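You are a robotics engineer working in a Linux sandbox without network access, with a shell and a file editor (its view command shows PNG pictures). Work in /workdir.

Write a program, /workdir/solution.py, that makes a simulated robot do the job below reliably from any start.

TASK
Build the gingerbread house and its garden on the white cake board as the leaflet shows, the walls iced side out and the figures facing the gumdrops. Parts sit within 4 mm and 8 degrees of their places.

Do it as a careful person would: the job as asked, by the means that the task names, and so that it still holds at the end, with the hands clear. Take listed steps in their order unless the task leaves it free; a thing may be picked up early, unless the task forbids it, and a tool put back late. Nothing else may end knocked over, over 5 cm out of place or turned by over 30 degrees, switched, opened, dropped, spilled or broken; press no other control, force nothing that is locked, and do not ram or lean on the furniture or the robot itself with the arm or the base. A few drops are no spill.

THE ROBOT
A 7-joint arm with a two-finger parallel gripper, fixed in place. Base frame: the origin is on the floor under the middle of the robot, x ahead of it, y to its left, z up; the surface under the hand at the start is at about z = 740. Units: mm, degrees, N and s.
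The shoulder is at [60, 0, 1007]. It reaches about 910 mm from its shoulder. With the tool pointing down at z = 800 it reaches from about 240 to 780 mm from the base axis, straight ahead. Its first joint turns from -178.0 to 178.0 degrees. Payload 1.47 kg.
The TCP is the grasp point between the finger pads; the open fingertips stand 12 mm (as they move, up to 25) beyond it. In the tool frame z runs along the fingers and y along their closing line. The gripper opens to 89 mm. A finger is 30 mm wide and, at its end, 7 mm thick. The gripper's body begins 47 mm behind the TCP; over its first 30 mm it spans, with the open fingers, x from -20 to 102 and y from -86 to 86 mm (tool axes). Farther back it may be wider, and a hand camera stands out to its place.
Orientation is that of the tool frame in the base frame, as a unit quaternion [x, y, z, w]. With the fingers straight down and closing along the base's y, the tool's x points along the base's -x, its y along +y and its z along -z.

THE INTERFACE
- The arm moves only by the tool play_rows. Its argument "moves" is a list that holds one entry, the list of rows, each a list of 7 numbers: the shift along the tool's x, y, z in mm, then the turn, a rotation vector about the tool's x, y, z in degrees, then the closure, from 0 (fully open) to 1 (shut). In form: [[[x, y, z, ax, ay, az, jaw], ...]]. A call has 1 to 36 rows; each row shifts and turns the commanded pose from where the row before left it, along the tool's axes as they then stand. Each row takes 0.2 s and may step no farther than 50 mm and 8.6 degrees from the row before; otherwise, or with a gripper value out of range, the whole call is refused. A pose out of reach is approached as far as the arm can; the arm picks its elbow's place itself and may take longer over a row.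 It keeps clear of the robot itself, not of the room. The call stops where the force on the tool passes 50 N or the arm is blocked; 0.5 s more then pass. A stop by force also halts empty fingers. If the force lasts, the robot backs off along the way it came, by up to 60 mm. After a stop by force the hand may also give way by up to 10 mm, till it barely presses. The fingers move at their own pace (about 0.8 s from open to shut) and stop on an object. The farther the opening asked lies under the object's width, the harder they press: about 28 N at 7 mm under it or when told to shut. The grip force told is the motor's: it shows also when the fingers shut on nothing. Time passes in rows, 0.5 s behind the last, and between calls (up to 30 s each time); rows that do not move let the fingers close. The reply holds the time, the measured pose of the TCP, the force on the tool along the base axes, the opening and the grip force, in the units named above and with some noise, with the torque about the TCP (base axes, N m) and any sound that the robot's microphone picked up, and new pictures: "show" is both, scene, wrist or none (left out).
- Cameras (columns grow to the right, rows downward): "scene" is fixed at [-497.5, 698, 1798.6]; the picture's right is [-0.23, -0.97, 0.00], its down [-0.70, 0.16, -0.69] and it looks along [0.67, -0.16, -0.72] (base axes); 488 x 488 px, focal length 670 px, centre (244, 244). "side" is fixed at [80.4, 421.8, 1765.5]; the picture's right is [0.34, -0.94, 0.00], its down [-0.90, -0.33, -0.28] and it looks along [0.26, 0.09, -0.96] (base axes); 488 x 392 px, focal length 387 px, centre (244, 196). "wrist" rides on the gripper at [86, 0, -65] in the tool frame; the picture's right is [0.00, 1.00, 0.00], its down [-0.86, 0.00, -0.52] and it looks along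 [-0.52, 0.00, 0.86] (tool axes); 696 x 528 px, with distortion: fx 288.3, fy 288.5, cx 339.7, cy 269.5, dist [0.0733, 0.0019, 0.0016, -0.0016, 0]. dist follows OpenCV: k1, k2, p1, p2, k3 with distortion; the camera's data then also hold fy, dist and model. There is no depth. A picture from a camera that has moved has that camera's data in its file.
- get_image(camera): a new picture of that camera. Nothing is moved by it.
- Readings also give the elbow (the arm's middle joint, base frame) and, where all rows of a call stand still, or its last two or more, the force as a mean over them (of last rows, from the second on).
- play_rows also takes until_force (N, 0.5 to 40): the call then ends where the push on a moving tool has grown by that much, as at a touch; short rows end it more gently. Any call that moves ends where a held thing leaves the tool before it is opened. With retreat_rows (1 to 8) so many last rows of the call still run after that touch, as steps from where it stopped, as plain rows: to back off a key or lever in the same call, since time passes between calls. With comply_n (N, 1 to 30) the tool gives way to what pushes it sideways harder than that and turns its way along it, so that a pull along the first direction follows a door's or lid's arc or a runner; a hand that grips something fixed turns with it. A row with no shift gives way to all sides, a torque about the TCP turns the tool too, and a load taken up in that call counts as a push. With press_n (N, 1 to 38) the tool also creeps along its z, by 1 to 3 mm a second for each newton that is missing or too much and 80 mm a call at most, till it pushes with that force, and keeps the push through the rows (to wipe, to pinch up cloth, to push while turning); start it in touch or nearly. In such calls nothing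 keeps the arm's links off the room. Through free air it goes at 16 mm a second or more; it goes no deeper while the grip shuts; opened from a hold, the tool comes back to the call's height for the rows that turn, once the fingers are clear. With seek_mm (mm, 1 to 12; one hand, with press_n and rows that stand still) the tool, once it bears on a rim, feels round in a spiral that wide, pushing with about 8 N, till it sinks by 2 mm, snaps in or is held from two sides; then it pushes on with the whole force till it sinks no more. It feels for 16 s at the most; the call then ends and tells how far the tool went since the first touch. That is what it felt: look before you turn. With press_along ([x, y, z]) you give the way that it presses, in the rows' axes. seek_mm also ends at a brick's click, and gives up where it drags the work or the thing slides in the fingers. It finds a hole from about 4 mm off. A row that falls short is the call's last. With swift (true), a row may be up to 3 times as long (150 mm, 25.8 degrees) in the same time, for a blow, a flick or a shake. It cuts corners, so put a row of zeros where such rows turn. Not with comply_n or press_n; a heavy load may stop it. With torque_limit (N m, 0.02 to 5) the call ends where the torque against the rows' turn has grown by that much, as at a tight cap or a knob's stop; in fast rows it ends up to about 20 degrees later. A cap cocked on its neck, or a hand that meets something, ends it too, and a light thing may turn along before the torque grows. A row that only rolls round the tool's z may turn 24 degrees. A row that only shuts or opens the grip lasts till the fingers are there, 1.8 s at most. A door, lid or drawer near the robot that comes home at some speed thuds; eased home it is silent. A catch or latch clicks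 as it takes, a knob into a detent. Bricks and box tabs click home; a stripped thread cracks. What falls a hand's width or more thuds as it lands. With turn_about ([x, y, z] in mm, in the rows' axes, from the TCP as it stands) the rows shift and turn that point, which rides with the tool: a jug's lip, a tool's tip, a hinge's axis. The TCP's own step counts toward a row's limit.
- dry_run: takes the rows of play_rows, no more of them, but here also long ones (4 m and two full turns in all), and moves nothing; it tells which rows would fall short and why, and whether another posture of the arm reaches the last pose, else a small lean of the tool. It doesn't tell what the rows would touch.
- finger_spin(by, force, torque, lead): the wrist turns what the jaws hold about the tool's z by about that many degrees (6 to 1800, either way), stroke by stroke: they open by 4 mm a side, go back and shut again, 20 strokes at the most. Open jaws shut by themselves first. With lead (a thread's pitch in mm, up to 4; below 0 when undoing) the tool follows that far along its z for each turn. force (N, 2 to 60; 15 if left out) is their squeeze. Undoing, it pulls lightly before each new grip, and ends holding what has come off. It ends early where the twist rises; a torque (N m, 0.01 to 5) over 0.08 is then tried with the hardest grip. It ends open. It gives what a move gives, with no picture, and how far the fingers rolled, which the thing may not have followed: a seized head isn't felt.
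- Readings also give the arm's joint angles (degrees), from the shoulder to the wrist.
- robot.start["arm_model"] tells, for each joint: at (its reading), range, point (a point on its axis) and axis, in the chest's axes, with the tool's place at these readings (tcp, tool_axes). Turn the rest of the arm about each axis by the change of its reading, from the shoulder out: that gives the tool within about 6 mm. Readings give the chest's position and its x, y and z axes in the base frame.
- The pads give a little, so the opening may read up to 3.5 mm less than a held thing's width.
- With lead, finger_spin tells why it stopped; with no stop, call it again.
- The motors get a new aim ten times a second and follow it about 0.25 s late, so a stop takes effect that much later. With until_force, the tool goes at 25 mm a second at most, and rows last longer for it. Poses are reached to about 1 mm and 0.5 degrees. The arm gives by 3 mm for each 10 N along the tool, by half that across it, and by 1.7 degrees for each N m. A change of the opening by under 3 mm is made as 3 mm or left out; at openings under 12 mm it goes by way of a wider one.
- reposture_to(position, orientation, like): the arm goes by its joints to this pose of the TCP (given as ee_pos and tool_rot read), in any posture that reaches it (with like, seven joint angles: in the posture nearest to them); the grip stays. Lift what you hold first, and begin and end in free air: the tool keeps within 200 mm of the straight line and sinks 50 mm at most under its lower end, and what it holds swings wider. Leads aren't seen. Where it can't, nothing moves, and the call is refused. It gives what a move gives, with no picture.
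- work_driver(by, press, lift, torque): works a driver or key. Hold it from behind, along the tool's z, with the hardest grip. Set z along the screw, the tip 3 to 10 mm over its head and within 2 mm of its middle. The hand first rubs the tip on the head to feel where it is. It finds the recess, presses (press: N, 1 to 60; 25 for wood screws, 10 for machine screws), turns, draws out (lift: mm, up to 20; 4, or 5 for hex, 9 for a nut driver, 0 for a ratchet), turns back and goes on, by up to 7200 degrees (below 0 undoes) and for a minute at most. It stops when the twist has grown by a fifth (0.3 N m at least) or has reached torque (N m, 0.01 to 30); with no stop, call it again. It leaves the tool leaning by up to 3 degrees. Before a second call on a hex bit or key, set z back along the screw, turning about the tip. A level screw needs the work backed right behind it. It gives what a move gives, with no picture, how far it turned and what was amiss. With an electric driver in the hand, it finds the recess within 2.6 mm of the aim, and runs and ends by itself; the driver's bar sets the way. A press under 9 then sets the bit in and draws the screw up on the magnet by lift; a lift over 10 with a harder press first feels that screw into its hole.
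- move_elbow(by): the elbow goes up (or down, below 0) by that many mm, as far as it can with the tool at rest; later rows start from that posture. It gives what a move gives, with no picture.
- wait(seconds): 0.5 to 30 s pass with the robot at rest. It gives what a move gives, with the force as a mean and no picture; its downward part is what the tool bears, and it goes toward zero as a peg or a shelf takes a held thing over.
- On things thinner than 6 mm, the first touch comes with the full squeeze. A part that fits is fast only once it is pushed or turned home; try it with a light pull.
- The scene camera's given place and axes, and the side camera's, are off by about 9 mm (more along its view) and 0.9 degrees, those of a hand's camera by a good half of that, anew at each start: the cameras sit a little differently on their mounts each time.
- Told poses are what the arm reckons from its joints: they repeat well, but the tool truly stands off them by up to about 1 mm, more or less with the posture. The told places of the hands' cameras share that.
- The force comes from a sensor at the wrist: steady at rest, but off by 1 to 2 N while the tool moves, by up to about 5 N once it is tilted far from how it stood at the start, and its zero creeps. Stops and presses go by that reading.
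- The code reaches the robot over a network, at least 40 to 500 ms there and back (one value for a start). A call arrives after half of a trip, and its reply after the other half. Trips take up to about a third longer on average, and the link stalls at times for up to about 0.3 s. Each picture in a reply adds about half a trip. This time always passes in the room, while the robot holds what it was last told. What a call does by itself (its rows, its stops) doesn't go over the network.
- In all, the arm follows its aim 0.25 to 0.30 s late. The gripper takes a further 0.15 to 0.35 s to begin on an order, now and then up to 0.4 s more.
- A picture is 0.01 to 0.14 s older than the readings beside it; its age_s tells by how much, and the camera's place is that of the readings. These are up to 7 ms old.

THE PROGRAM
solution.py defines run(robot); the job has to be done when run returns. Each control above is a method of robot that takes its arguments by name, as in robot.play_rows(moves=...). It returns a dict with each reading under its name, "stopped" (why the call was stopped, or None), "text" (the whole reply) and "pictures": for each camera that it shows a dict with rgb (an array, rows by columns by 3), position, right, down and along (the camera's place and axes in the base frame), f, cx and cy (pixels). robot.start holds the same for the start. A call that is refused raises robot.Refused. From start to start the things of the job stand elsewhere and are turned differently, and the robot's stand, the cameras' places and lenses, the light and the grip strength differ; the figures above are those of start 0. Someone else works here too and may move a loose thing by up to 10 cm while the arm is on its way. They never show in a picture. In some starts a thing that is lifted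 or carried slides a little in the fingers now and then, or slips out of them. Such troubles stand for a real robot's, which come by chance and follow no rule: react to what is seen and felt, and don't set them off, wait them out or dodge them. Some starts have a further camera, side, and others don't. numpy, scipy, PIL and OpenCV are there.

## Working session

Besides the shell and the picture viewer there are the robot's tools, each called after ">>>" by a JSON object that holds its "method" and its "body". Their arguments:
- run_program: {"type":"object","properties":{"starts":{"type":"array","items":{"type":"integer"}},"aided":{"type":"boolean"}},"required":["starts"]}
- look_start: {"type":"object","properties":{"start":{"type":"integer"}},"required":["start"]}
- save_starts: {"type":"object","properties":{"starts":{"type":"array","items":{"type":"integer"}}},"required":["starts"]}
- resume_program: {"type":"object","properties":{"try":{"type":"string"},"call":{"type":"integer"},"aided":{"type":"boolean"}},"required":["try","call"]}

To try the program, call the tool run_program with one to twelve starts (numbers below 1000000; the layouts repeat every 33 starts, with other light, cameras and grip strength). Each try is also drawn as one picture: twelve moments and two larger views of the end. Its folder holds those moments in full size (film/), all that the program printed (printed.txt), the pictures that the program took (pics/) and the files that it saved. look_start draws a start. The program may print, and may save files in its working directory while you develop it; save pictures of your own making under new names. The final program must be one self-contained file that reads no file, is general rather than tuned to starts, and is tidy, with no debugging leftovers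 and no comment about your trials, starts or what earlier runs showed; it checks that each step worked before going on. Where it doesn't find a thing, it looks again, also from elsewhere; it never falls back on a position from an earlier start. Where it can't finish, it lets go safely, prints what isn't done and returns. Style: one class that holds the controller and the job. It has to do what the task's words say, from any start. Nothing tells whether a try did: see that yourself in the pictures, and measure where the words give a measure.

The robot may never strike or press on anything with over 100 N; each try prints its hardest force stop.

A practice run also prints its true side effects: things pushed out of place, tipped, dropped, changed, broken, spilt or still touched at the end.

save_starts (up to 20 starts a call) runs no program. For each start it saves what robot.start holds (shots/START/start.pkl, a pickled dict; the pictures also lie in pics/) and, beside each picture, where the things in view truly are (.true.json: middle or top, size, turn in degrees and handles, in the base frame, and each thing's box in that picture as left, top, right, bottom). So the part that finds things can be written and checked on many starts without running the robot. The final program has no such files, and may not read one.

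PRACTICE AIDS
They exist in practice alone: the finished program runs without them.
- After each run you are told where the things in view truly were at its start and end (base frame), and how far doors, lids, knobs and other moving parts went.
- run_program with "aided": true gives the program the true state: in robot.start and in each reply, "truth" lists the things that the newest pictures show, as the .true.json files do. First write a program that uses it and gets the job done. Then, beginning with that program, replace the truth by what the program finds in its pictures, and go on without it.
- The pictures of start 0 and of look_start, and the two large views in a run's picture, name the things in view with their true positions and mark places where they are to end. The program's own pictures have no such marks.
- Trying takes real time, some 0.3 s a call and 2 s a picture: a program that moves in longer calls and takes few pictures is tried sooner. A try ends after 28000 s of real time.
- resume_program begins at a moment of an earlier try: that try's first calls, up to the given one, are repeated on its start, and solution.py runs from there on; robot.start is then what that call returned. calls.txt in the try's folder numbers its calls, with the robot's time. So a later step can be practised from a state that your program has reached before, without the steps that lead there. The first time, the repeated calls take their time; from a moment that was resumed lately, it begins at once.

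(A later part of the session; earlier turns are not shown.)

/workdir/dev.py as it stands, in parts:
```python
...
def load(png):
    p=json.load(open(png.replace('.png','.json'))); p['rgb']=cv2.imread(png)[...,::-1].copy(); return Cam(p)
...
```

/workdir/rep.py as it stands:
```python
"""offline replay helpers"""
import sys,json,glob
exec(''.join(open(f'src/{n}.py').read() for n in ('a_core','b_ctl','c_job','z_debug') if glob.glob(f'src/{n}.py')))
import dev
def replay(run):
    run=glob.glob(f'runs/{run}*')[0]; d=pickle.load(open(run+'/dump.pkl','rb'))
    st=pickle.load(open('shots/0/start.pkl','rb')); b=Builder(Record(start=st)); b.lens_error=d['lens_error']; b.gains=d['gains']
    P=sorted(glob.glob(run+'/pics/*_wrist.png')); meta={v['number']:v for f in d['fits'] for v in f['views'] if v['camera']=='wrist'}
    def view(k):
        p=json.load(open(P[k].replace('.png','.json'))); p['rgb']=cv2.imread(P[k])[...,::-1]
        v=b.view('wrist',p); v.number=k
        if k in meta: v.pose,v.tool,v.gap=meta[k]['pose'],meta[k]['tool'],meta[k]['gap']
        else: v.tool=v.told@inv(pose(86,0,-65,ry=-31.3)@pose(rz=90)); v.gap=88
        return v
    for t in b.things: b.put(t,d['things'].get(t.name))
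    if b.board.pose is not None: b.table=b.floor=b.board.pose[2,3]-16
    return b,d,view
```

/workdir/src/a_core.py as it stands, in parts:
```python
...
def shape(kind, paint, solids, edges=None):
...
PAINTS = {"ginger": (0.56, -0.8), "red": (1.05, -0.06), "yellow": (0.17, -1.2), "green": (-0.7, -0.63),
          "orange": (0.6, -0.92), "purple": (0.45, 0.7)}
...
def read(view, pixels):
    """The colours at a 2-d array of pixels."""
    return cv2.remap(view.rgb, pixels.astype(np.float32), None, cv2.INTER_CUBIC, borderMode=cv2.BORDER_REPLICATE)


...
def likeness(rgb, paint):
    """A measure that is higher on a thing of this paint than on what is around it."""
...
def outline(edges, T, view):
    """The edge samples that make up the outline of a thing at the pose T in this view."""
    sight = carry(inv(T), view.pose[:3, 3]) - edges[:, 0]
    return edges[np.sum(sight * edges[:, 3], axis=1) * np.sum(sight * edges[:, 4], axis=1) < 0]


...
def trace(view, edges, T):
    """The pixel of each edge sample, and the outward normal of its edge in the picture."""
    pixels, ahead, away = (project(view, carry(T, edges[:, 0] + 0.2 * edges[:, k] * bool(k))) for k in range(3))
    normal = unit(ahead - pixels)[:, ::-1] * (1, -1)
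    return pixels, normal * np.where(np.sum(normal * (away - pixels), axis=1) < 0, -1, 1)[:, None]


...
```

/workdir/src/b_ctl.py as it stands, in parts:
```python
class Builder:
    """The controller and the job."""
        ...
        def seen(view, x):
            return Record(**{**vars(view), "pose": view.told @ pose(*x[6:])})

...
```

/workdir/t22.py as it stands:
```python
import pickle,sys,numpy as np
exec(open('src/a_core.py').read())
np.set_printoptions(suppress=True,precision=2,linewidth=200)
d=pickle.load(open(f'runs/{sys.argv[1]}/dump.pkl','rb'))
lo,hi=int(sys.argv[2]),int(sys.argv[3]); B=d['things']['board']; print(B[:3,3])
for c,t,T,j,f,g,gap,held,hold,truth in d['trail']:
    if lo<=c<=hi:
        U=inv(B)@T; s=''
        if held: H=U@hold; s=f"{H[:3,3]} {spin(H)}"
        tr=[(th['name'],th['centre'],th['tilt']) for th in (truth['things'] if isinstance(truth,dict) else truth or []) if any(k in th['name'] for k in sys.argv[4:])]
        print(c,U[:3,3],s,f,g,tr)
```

>>> {"method": "run_program", "body": {"starts": [4,19], "aided": true}}

```text
start 4: the program ran to its end; ended at 1078 s after 452 calls; force stops 0; side effects: none; picture: runs/021_start4/film.png
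truly, at the start (base frame, mm): slotted cake board middle [410.0, 453.0, 748.0], turned -45.0 degrees; back gable middle [235.0, 747.0, 804.0], turned -45.0 degrees; door gable middle [186.0, 698.0, 804.0], turned -45.0 degrees; gingerbread wall middle [121.0, 664.0, 779.0], turned -45.0 degrees; gingerbread wall middle [211.0, 573.0, 779.0], turned -45.0 degrees; gingerbread tree middle [330.0, 653.0, 786.0], turned -45.0 degrees; gingerbread tree middle [281.0, 603.0, 786.0], turned -45.0 degrees; gingerbread man middle [156.0, 537.0, 779.0], turned -45.0 degrees; gingerbread snowman middle [85.0, 608.0, 780.0], turned -45.0 degrees; roof slab middle [624.0, 331.0, 767.0], turned -38.0 degrees; roof slab middle [569.0, 259.0, 767.0], turned -38.0 degrees; long candy stick middle [524.0, 201.0, 768.0], turned 52.0 degrees; short candy stick middle [739.0, 259.0, 775.0], turned 142.0 degrees; short candy stick middle [709.0, 221.0, 775.0], turned 142.0 degrees; short candy stick middle [680.0, 183.0, 775.0], turned 142.0 degrees; short candy stick middle [651.0, 144.0, 775.0], turned 142.0 degrees
truly, at the end (base frame, mm): slotted cake board middle [410.0, 453.0, 748.0], turned -45.0 degrees; back gable middle [474.0, 517.0, 804.0], turned 135.0 degrees; door gable middle [403.0, 446.0, 804.0], turned -45.0 degrees; gingerbread wall middle [476.0, 445.0, 779.0], turned 45.0 degrees; gingerbread wall middle [402.0, 518.0, 779.0], turned -135.0 degrees; gingerbread tree middle [500.0, 398.0, 786.0], turned -45.0 degrees; gingerbread tree middle [356.0, 543.0, 786.0], turned -45.0 degrees; gingerbread man middle [310.0, 482.0, 779.0], turned -45.0 degrees; gingerbread snowman middle [440.0, 353.0, 780.0], turned -45.0 degrees; roof slab middle [467.0, 453.0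, 844.0], turned 45.0 degrees; roof slab middle [411.0, 511.0, 844.0], turned -135.0 degrees; long candy stick middle [438.0, 481.0, 869.0], turned -45.0 degrees; short candy stick middle [399.0, 391.0, 776.0], turned 150.0 degrees; short candy stick middle [348.0, 441.0, 776.0], turned 120.0 degrees; short candy stick middle [550.0, 436.0, 776.0], turned -180.0 degrees; short candy stick middle [395.0, 593.0, 776.0], turned 90.0 degrees
The house and its garden are built.
cpu 47 calls 452 shots 147

start 19: the program ran to its end; ended at 448 s after 184 calls; force stops 0; side effects: none; picture: runs/021_start19/film.png
truly, at the start (base frame, mm): slotted cake board middle [433.0, 133.0, 748.0], turned -90.0 degrees; back gable middle [545.0, 462.0, 804.0], turned -90.0 degrees; door gable middle [475.0, 462.0, 804.0], turned -90.0 degrees; gingerbread wall middle [405.0, 484.0, 779.0], turned -90.0 degrees; gingerbread wall middle [405.0, 356.0, 779.0], turned -90.0 degrees; gingerbread tree middle [545.0, 328.0, 786.0], turned -90.0 degrees; gingerbread tree middle [475.0, 328.0, 786.0], turned -90.0 degrees; gingerbread man middle [340.0, 370.0, 779.0], turned -90.0 degrees; gingerbread snowman middle [340.0, 470.0, 780.0], turned -90.0 degrees; roof slab middle [507.0, -108.0, 767.0], turned -87.0 degrees; roof slab middle [417.0, -113.0, 767.0], turned -87.0 degrees; long candy stick middle [345.0, -117.0, 768.0], turned 3.0 degrees; short candy stick middle [528.0, -242.0, 775.0], turned 93.0 degrees; short candy stick middle [480.0, -244.0, 775.0], turned 93.0 degrees; short candy stick middle [432.0, -247.0, 775.0], turned 93.0 degrees; short candy stick middle [384.0, -250.0, 775.0], turned 93.0 degrees
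truly, at the end (base frame, mm): slotted cake board middle [433.0, 133.0, 748.0], turned -90.0 degrees; back gable middle [523.0, 133.0, 804.0], turned 90.0 degrees; door gable middle [422.0, 132.0, 804.0], turned -90.0 degrees; gingerbread wall middle [473.0, 81.0, 779.0], turned 0.0 degrees; gingerbread wall middle [473.0, 184.0, 779.0], turned 180.0 degrees; gingerbread tree middle [545.0, 328.0, 786.0], turned -90.0 degrees; gingerbread tree middle [475.0, 328.0, 786.0], turned -90.0 degrees; gingerbread man middle [340.0, 370.0, 779.0], turned -90.0 degrees; gingerbread snowman middle [340.0, 470.0, 780.0], turned -90.0 degrees; roof slab middle [418.0, -92.0, 767.0], turned -85.0 degrees; roof slab middle [472.0, 93.0, 844.0], turned 1.0 degrees; long candy stick middle [345.0, -117.0, 768.0], turned 3.0 degrees; short candy stick middle [528.0, -242.0, 775.0], turned 93.0 degrees; short candy stick middle [480.0, -244.0, 775.0], turned 93.0 degrees; short candy stick middle [432.0, -247.0, 775.0], turned 93.0 degrees; short candy stick middle [384.0, -250.0, 775.0], turned 93.0 degrees
Not done: left roof slab, ridge stick, back left post, back right post, front left post, front right post, left tree, right tree, man, snowman, red gumdrop, yellow gumdrop, green gumdrop, orange gumdrop, purple gumdrop. Last trouble: none.
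cpu 18 calls 182 shots 57
```

View /workdir/runs/021_start4/film.png

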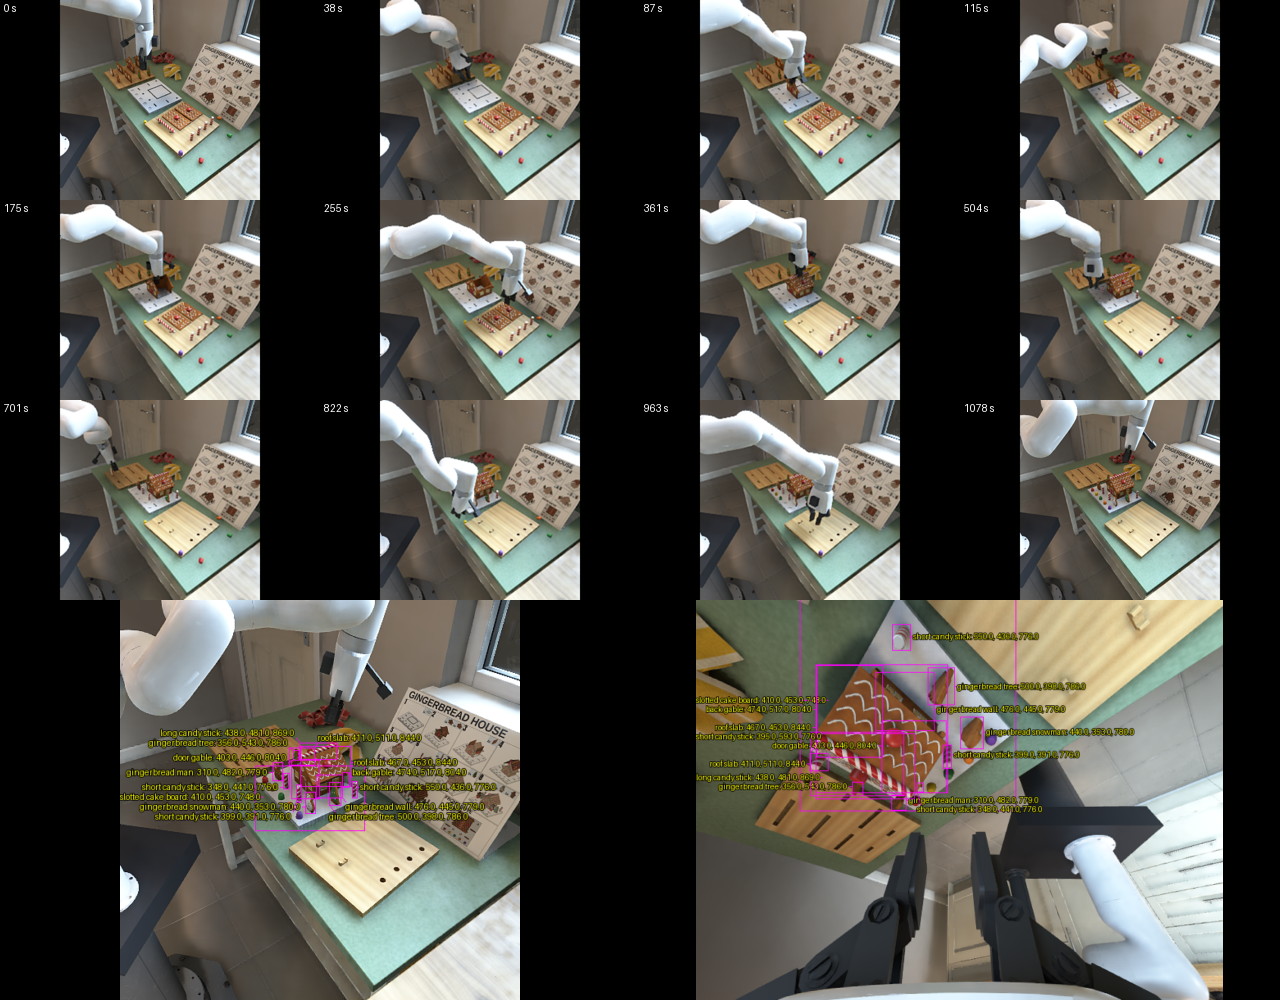

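```bash
cd /workdir; grep -A200 "== left roof slab 0" runs/021_start19/log.txt | sed -E 's/  +/ /g; s/\[ /[/g' | cut -c1-170 | head -60
```

```text
[109 321s] == left roof slab 0
[109 321s] grasp left roof slab 1.56 side -26.66 tilt 0.13 span 387.82 room 8.68 [-0. -0. 33.42] 
[111 325s] measure left roof slab [509.12 -106.8 751.77] [-0.33 -0.62 -2.63] [-1.89 0.09 0.2 ] 0.4 (0.7058454028252396, 85)
[113 330s] down [0.39 0.67 -0. ] None [0.1, -0.2, -0.1]
[115 333s] grip 19.2 19.2 0.1
[117 336s] grip 18.7 18.5 0.0
[119 339s] grip 18.2 18.5 0.0
[121 343s] == left roof slab 1
[121 343s] grasp left roof slab 1.62 side -26.45 tilt 1.99 span 396.12 room 5.13 [-0. -0. 33.42] 
[123 346s] measure left roof slab [509.37 -106.17 751.43] [-0.61 0.31 -0.34] [-0.26 -0.21 -0.18] 0.53 (0.6999909731476441, 80)
[125 351s] down [0.05 -0.4 0.11] None [0.1, -0.1, -0.4]
[127 354s] grip 19.2 19.2 0.1
[129 357s] grip 18.7 19.2 0.0
[131 360s] grip 18.2 18.0 0.1
[133 363s] == left roof slab 2
[133 363s] grasp left roof slab 1.68 side -26.63 tilt 2.23 span 397.14 room 4.65 [-0. -0. 33.42] 
[135 367s] measure left roof slab [508.49 -103.56 752.24] [-2.66 -0.75 0.79] [0.58 0. 0.01] 0.4 (0.3838997341066705, 146)
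[137 372s] down [-0.59 -0.32 0.03] None [0.0, -0.1, -0.5]
[139 375s] grip 19.2 19.2 0.1
[141 378s] grip 18.7 19.2 0.1
[143 381s] grip 18.2 18.0 0.0
[145 384s] == left roof slab 3
[145 384s] grasp left roof slab 1.55 side -26.62 tilt 1.65 span 392.97 room 5.76 [-0. -0. 33.42] 
[147 388s] measure left roof slab [507.78 -88.39 751.23] [-15.19 0.28 -1. ] [1.23 0.51 0.32] 0.57 (0.5140383021845217, 138)
[149 393s] down [0.46 0.17 -0.15] None [0.0, -0.3, -0.3]
[151 395s] grip 19.2 19.2 0.1
[153 398s] grip 18.7 19.2 0.0
[155 401s] grip 18.2 18.0 0.0
[157 405s] == left roof slab 4
[157 405s] grasp left roof slab 1.6 side -26.31 tilt 0.66 span 383.85 room 5.26 [-0. -0. 33.42] 
[159 408s] measure left roof slab [508.65 -85.72 749.14] [-2.59 1.06 -2.1 ] [0.4 -0.33 -0.2 ] 0.76 (0.9624508695690418, 80)
[161 413s] down [-0.48 -0.03 0.16] None [0.0, -0.3, -0.5]
[163 416s] grip 19.2 19.2 0.1
[165 419s] grip 18.7 19.2 0.1
[167 422s] grip 18.2 18.0 0.1
[169 425s] == left roof slab 5
[169 425s] grasp left roof slab 1.94 side -26.51 tilt 0.17 span 381.68 room 3.41 [-0. -0. 33.42] 
[171 428s] measure left roof slab [508.51 -85.12 749.05] [-0.61 -0.1 -0.09] [0.77 -0.97 -0.63] 0.59 (0.5427848599154829, 140)
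[173 433s] down [0.12 -0.23 0.57] None [-0.1, -0.1, -0.5]
[175 436s] grip 19.2 19.2 0.0
[177 439s] grip 18.7 19.2 0.0
[179 442s] grip 18.2 18.0 0.1
```

```bash
cd /workdir && python t22.py 021_start19 88 112 slab | awk '{print $1, $(NF-9), $(NF-8),$(NF-7),$(NF-6),$(NF-5),$(NF-4),$(NF-3),$(NF-2),$(NF-1),$NF}' | cut -c1-150; grep -E "slab" runs/021_start19/log.txt | head -14 | cut -c1-170; python show.py 021_start19 slab 109-160 400
```

```text
[15 53s]   spots right roof slab [(2.1, array([247., -16.,  15.])), (1.27, array([242.,  74.,  15.])), (0.88, array([415., -71.,  15.]))]
[15 53s]   slab right roof slab [ 418.89 -112.76  755.01] 93.69 0.48 0.82 -721.36
[15 53s]   spots left roof slab [(1.27, array([242.,  74.,  15.])), (0.88, array([415., -71.,  15.]))]
[15 53s]   slab left roof slab [ 509.76 -107.09  754.4 ] 93.59 0.13 0.87 -506.66
[95 286s] == right roof slab 0
[95 286s]   grasp right roof slab 1.53 side 33.32 tilt 0.48 span 300.83 room 9.12 [ 0.   -0.   33.42] 
[97 293s]   measure right roof slab [ 418.24 -112.54  755.35] [-0.27 -0.64  0.34] [ 0.14 -0.6  -0.15] 0.9 (0.8730363035333101, 188)
[102 302s]   place right roof slab board side 120.01 tilt 39.98 room 14.19 lean 40.0 833.1
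[103 307s]     truth roof slab [-1.    0.49 -1.34]
[109 321s]   CHECK right roof slab [-1.21  0.06 -0.04] [0.21 0.59 0.53] 0.95
[109 321s] == left roof slab 0
[109 321s]   grasp left roof slab 1.56 side -26.66 tilt 0.13 span 387.82 room 8.68 [-0.   -0.   33.42] 
[111 325s]   measure left roof slab [ 509.12 -106.8   751.77] [-0.33 -0.62 -2.63] [-1.89  0.09  0.2 ] 0.4 (0.7058454028252396, 85)
[121 343s] == left roof slab 1
12awk: cmd. line:1: (FILENAME=- FNR=1) fatal: attempt to access field -6
```

View /workdir/v/a.png

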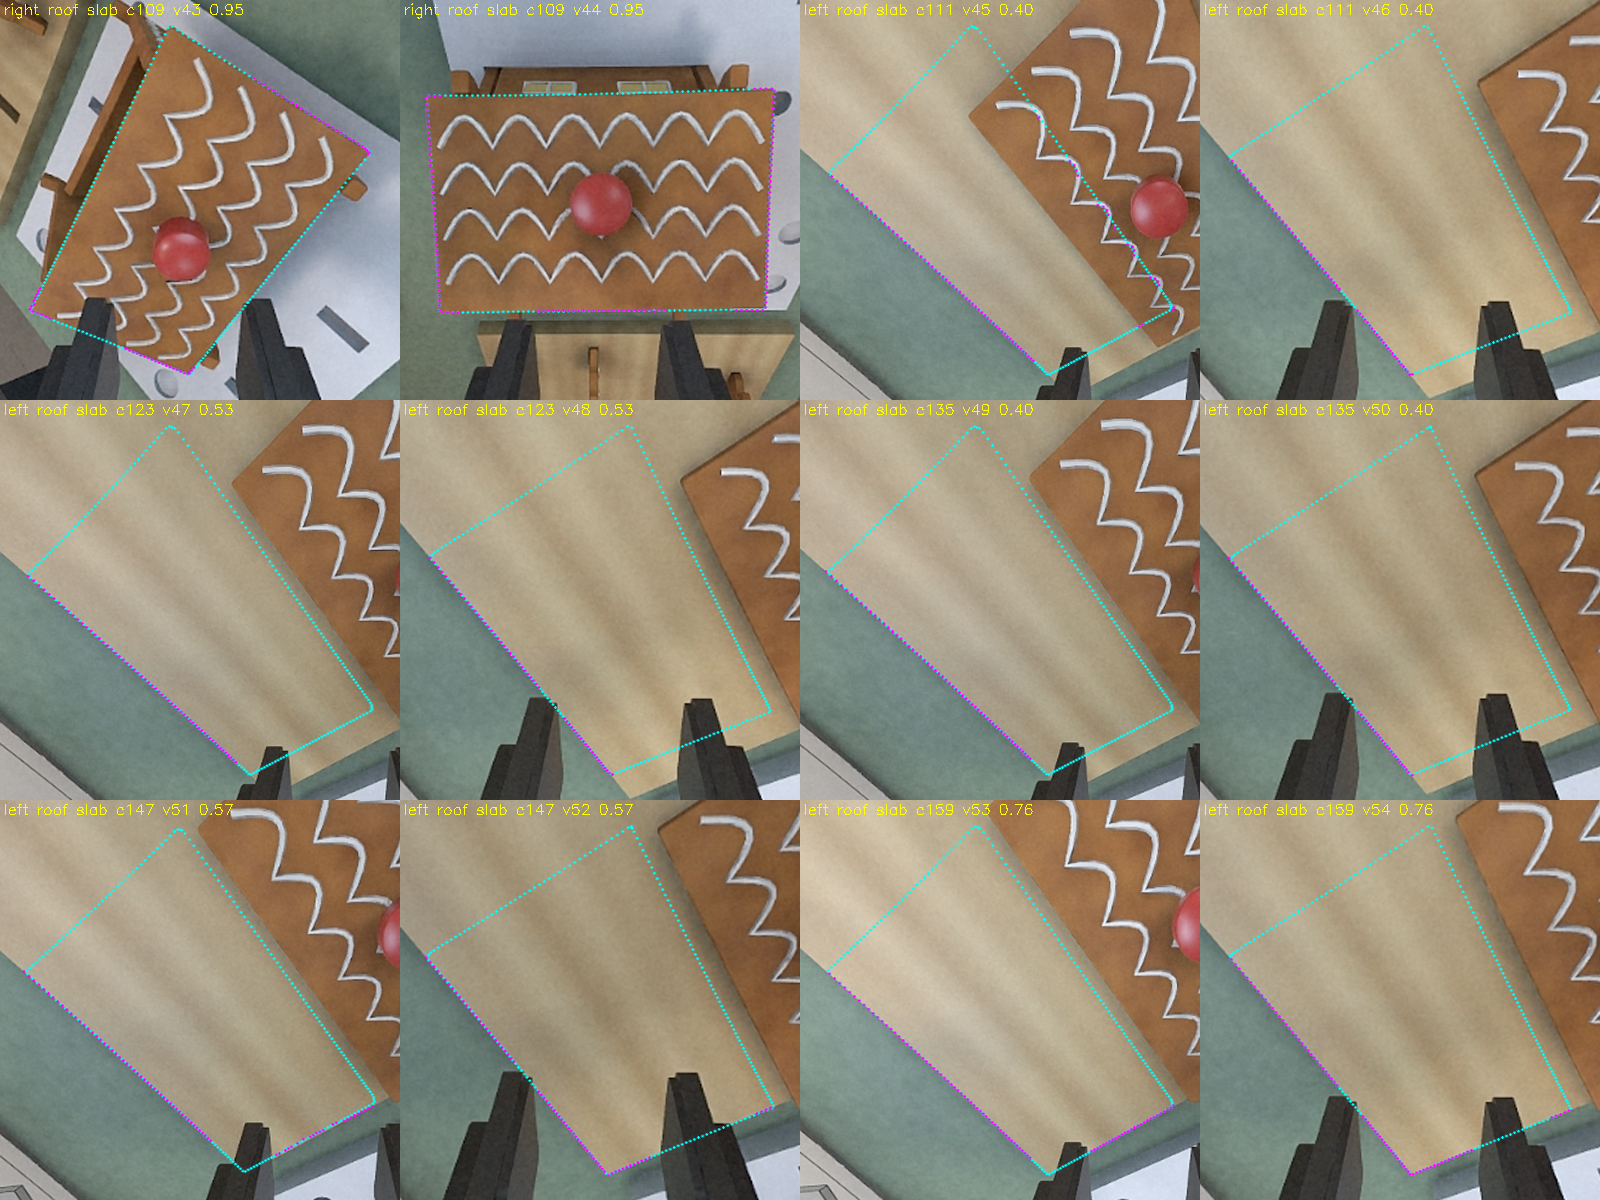

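```bash
cd /workdir && cat > t25.py <<'E'
"""prints changes of true poses of things that are not held"""
import pickle,sys,numpy as np
for run in sys.argv[1:]:
    d=pickle.load(open(f'runs/{run}/dump.pkl','rb'))['trail']; seen=[]
    for k,(c,t,T,j,f,g,gap,held,hold,truth) in enumerate(d):
        if not truth: continue
        for th in (truth['things'] if isinstance(truth,dict) else truth):
            p=np.array(th['centre'])
            if not any(n==th['name'] and np.linalg.norm(p-q)<2.5 for n,q in seen):
                if c>16 and np.linalg.norm(p-T[:3,3])>(115 if held else 0) and not (d[k-1][7] and not held): print(run,c,round(t),held,th['name'],p,th['yaw'],th['tilt'],'tool',T[:3,3].round())
                seen.append((th['name'],p))
E
python t25.py 021_start19 021_start4 020_start1 020_start2 020_start8 020_start9 | head -30
cat > t26.py <<'E'
"""inside tone of matched edges per kind"""
exec(open('rep.py').read())
Builder.log=lambda s,*a: None
for run in sys.argv[1:]:
    b,d,view=replay(run); acc={}
    for f in d['fits']:
        t=[t for t in b.things if t.name==f['name']][0]
        if t.kind in('base','leaflet','post','ridge') or f['score']<0.35: continue
        for m in f['views']:
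            v=view(m['number']); e=outline(t.shape.edges,f['T'],v); px,n=trace(v,e,f['T'])
            if len(m['pixels'])<8: continue
            near=norm(px[:,None]-m['pixels'],axis=2).min(1)<1.5
            if near.sum()<8: continue
            tone=likeness(read(v,(px-2.2*n)[near][None])[0],t.paint)/norm(PAINTS[t.paint])
            acc.setdefault(t.name if t.kind!='biscuit' else 'biscuit',[]).append(np.percentile(tone,[10,50]))
    for k,a in acc.items(): a=np.array(a); print(run,k,len(a),'p10: min/med',a[:,0].min().round(2),np.median(a[:,0]).round(2),'p50: min/med/max',a[:,1].min().round(2),np.median(a[:,1]).round(2),a[:,1].max().round(2))
E
python t26.py 021_start19 021_start4
```

```text
021_start19 110 323 None roof slab [439. -96. 767.] -85.0 0 tool [477. -58. 841.]
021_start19 111 325 None roof slab [418. -92. 767.] -85.0 0 tool [ 510. -108.  842.]
020_start1 95 274 None gingerbread wall [ 500. -121.  779.] 0.0 0 tool [ 502. -119.  872.]
021_start19 right roof slab 18 p10: min/med 0.49 0.55 p50: min/med/max 0.61 0.64 0.74
021_start19 left roof slab 24 p10: min/med 0.17 0.4 p50: min/med/max 0.23 0.48 0.75
021_start19 biscuit 33 p10: min/med 0.35 0.6 p50: min/med/max 0.6 0.71 0.9
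021_start4 right roof slab 22 p10: min/med 0.31 0.54 p50: min/med/max 0.56 0.68 0.98
021_start4 left roof slab 22 p10: min/med 0.06 0.53 p50: min/med/max 0.2 0.63 0.85
021_start4 biscuit 77 p10: min/med -0.14 0.58 p50: min/med/max 0.29 0.73 0.96
021_start4 red gumdrop 70 p10: min/med -0.11 0.54 p50: min/med/max 0.58 0.79 0.94
021_start4 yellow gumdrop 39 p10: min/med -0.09 0.65 p50: min/med/max 0.64 0.84 0.95
021_start4 green gumdrop 82 p10: min/med 0.01 0.61 p50: min/med/max 0.61 0.85 0.97
021_start4 orange gumdrop 118 p10: min/med -0.19 0.53 p50: min/med/max 0.41 0.85 0.94
021_start4 purple gumdrop 41 p10: min/med -0.48 0.47 p50: min/med/max 0.34 0.76 0.92
```

```bash
cd /workdir && grep -E "==|ERROR|FIND|PULL|pulled|SLID|unwound|tight|OFF|STOP [a-zN]" runs/021_start4/log.txt | sed -E 's/  +/ /g; s/\[ /[/g' | cut -c1-110 | tr '\n' '|'; echo; grep -E "CHECK" runs/021_start4/log.txt | sed -E 's/  +/ /g; s/\[ /[/g' | cut -c1-110 | tail -42
```

```text
[15 49s] == door gable 0|[33 104s] == back gable 0|[51 146s] == left wall 0|[70 192s] == right wall 0|[88 242s] == inspect|[90 249s] == right roof slab 0|[104 282s] == left roof slab 0|[119 318s] == inspect|[121 326s] == ridge stick 0|[135 367s] == back left post 0|[165 421s] == back right post 0|[183 460s] == front left post 0|[190 476s] tight way -1.06 2.31|[204 501s] tight way -0.17 18.36|[206 508s] == front right post 0|[213 524s] tight way -1.04 2.58|[225 549s] == left tree 0|[244 585s] == right tree 0|[268 641s] == man 0|[288 693s] == snowman 0|[310 746s] == red gumdrop 0|[324 779s] == red gumdrop 1|[339 815s] == yellow gumdrop 0|[348 838s] SLID|[355 850s] == green gumdrop 0|[356 856s] OFF [-1.61 -2.17 1.08] [0.11 -0.13 0.27] [1.5, 58.7, 11.8, 61.8, 12.5, 41.2, -119.6]|[371 887s] == green gumdrop 1|[387 919s] == orange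 gumdrop 0|[401 953s] == orange gumdrop 1|[415 989s] == orange gumdrop 2|[423 1005s] tight way -1.39 10.92|[431 1022s] == purple gumdrop 0|[446 1056s] == inspect|
[90 249s] CHECK back gable [0.36 0.84 -0.77] [0.6 0.08 -0.16] 0.85
[90 249s] CHECK left wall [0. -0.08 -0.74] [0.29 -0.12 -0.05] 0.93
[90 249s] CHECK right wall [-0. -0.12 -1.01] [0.32 0.02 0.09] 0.92
[104 282s] CHECK right roof slab [0.97 0.37 -0.73] [0.3 0.32 -0.01] 0.96
[119 318s] CHECK left roof slab [-0.98 -0.05 0.01] [-0.1 0.25 -0.09] 0.91
[121 326s] CHECK back gable [0.82 0.69 -0.34] [0.57 -0.11 0.22] 0.83
[121 326s] CHECK right roof slab [0.85 0.55 -0.2 ] [0.41 -0.06 0.01] 0.91
[121 326s] CHECK left roof slab [-1.74 -0.6 0.27] [0.87 0.05 -0.33] 0.76
[135 367s] CHECK ridge stick [0.24 0.65 0.49] [0. -0.48 0.02] 0.77
[165 421s] CHECK back left post [-0.7 0.35 -0.43] [-0.24 0.8 0. ] 0.4
[183 460s] CHECK back right post [0.25 -0.22 -0.13] [-0.15 0.48 -0. ] 0.47
[205 504s] CHECK front left post [3.61 -0.61 -0.26] [1.19 3.88 0. ] 0.19
[206 508s] CHECK front left post [-0.48 0.06 -0.12] [-0.61 0.62 0. ] 0.27
[225 549s] CHECK front right post [-0.7 0.26 0.01] [-0.34 0.7 0. ] 0.27
[244 585s] CHECK left tree [0.4 -0.13 -0.58] [-0.03 0.1 0.94] 0.76
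[268 641s] CHECK right tree [-0.59 0.21 -1.31] [0.42 -0.52 -3. ] 0.8
[288 693s] CHECK man [0.38 0.5 -0.5 ] [0.21 0.16 0.01] 0.83
[310 746s] CHECK snowman [-0.56 0.18 -1.07] [-0.2 -0.07 -0.21] 0.86
[339 815s] CHECK red gumdrop [0.04 0.2 -1.14] [0.63 0.36 -0. ] 0.87
[355 850s] CHECK yellow gumdrop [-0.29 0.32 -0.94] [1.16 0.29 0. ] 0.87
[387 919s] CHECK green gumdrop [-0.98 1.01 -1.04] [0.17 1.06 0. ] 0.86
[431 1022s] CHECK orange gumdrop [-0.22 0.04 -0.97] [-0.43 0.39 0. ] 0.86
[446 1056s] CHECK purple gumdrop [-0.08 0.93 -0.82] [-0.04 0.63 0. ] 0.88
[448 1065s] CHECK door gable [-0.55 0.37 -0.24] [0.51 0.09 0.02] 0.78
[448 1065s] CHECK right roof slab [0.86 0.56 -0.28] [-0.13 0.42 0.1 ] 0.79
[448 1065s] CHECK left roof slab [-1.44 1.03 0.93] [-1.9 -0.44 0.1 ] 0.83
[448 1065s] CHECK ridge stick [0.17 0.52 -0.06] [-0. 0.21 -0.05] 0.65
[448 1065s] CHECK back left post [-0.28 0.53 -0.37] [0. 0.46 -0. ] 0.62
[448 1065s] CHECK front left post [-0.48 0.58 -0.01] [-0.38 -0.78 -0. ] 0.18
[448 1065s] CHECK front right post [0.59 -0.51 0.01] [-1.79 0.7 -0. ] 0.16
[448 1065s] CHECK left tree [1.08 6.28 -6.39] [3.54 0.27 -11.26] 0.64
[449 1069s] CHECK left tree [0.16 1.7 -0.44] [1.12 0.75 -4.01] 0.78
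[449 1069s] CHECK right tree [-1.47 3.73 -2.35] [3.13 -0. 8.1 ] 0.62
[450 1073s] CHECK right tree [0.97 3.64 0.09] [3.39 0.36 -7.63] 0.7
[451 1075s] CHECK right tree [-1.21 -1.05 -1.68] [-0.52 0.26 1.28] 0.76
[451 1075s] CHECK man [0.47 0.21 -1.15] [-0.54 -0.05 0.06] 0.88
[451 1075s] CHECK snowman [-1.08 0.4 -0.86] [-0.17 0.23 -0.32] 0.86
[451 1075s] CHECK red gumdrop [-0.1 0.56 -1.16] [-0.61 0.44 -0. ] 0.89
[451 1075s] CHECK yellow gumdrop [-0.37 0.71 -0.98] [-0.8 -0.46 -0. ] 0.88
[451 1075s] CHECK green gumdrop [-0.75 1.13 -1.15] [-0.92 0.05 -0. ] 0.82
[451 1075s] CHECK orange gumdrop [-0.42 0.41 -0.68] [1.37 1.1 0. ] 0.84
[451 1075s] CHECK purple gumdrop [-0.16 0.96 -1.01] [-0.5 -0.08 -0. ] 0.81
```

```bash
cd /workdir && ls && wc -l src/*.py
```

```text
base.py
build.py
dev.py
fit.py
he6.npy
inspect2.py
inspect_starts.py
lg.sh
pics
rep.py
runs
shots
show.py
solution.py
src
src_020
start0
t1.py
t10.py
t11.py
t12.py
t13.py
t14.py
t15.py
t16.py
t17.py
t18.py
t19.py
t2.py
t20.py
t21.py
t22.py
t23.py
t24.py
t25.py
t26.py
t3.py
t4.py
t5.py
t6.py
t7.py
t8.py
t9.py
v
   437 src/a_core.py
   419 src/b_ctl.py
   643 src/c_job.py
   488 src/x_joints.py
   474 src/x_shapes.py
    34 src/x_survey.py
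    25 src/z_debug.py
  2520 total
```

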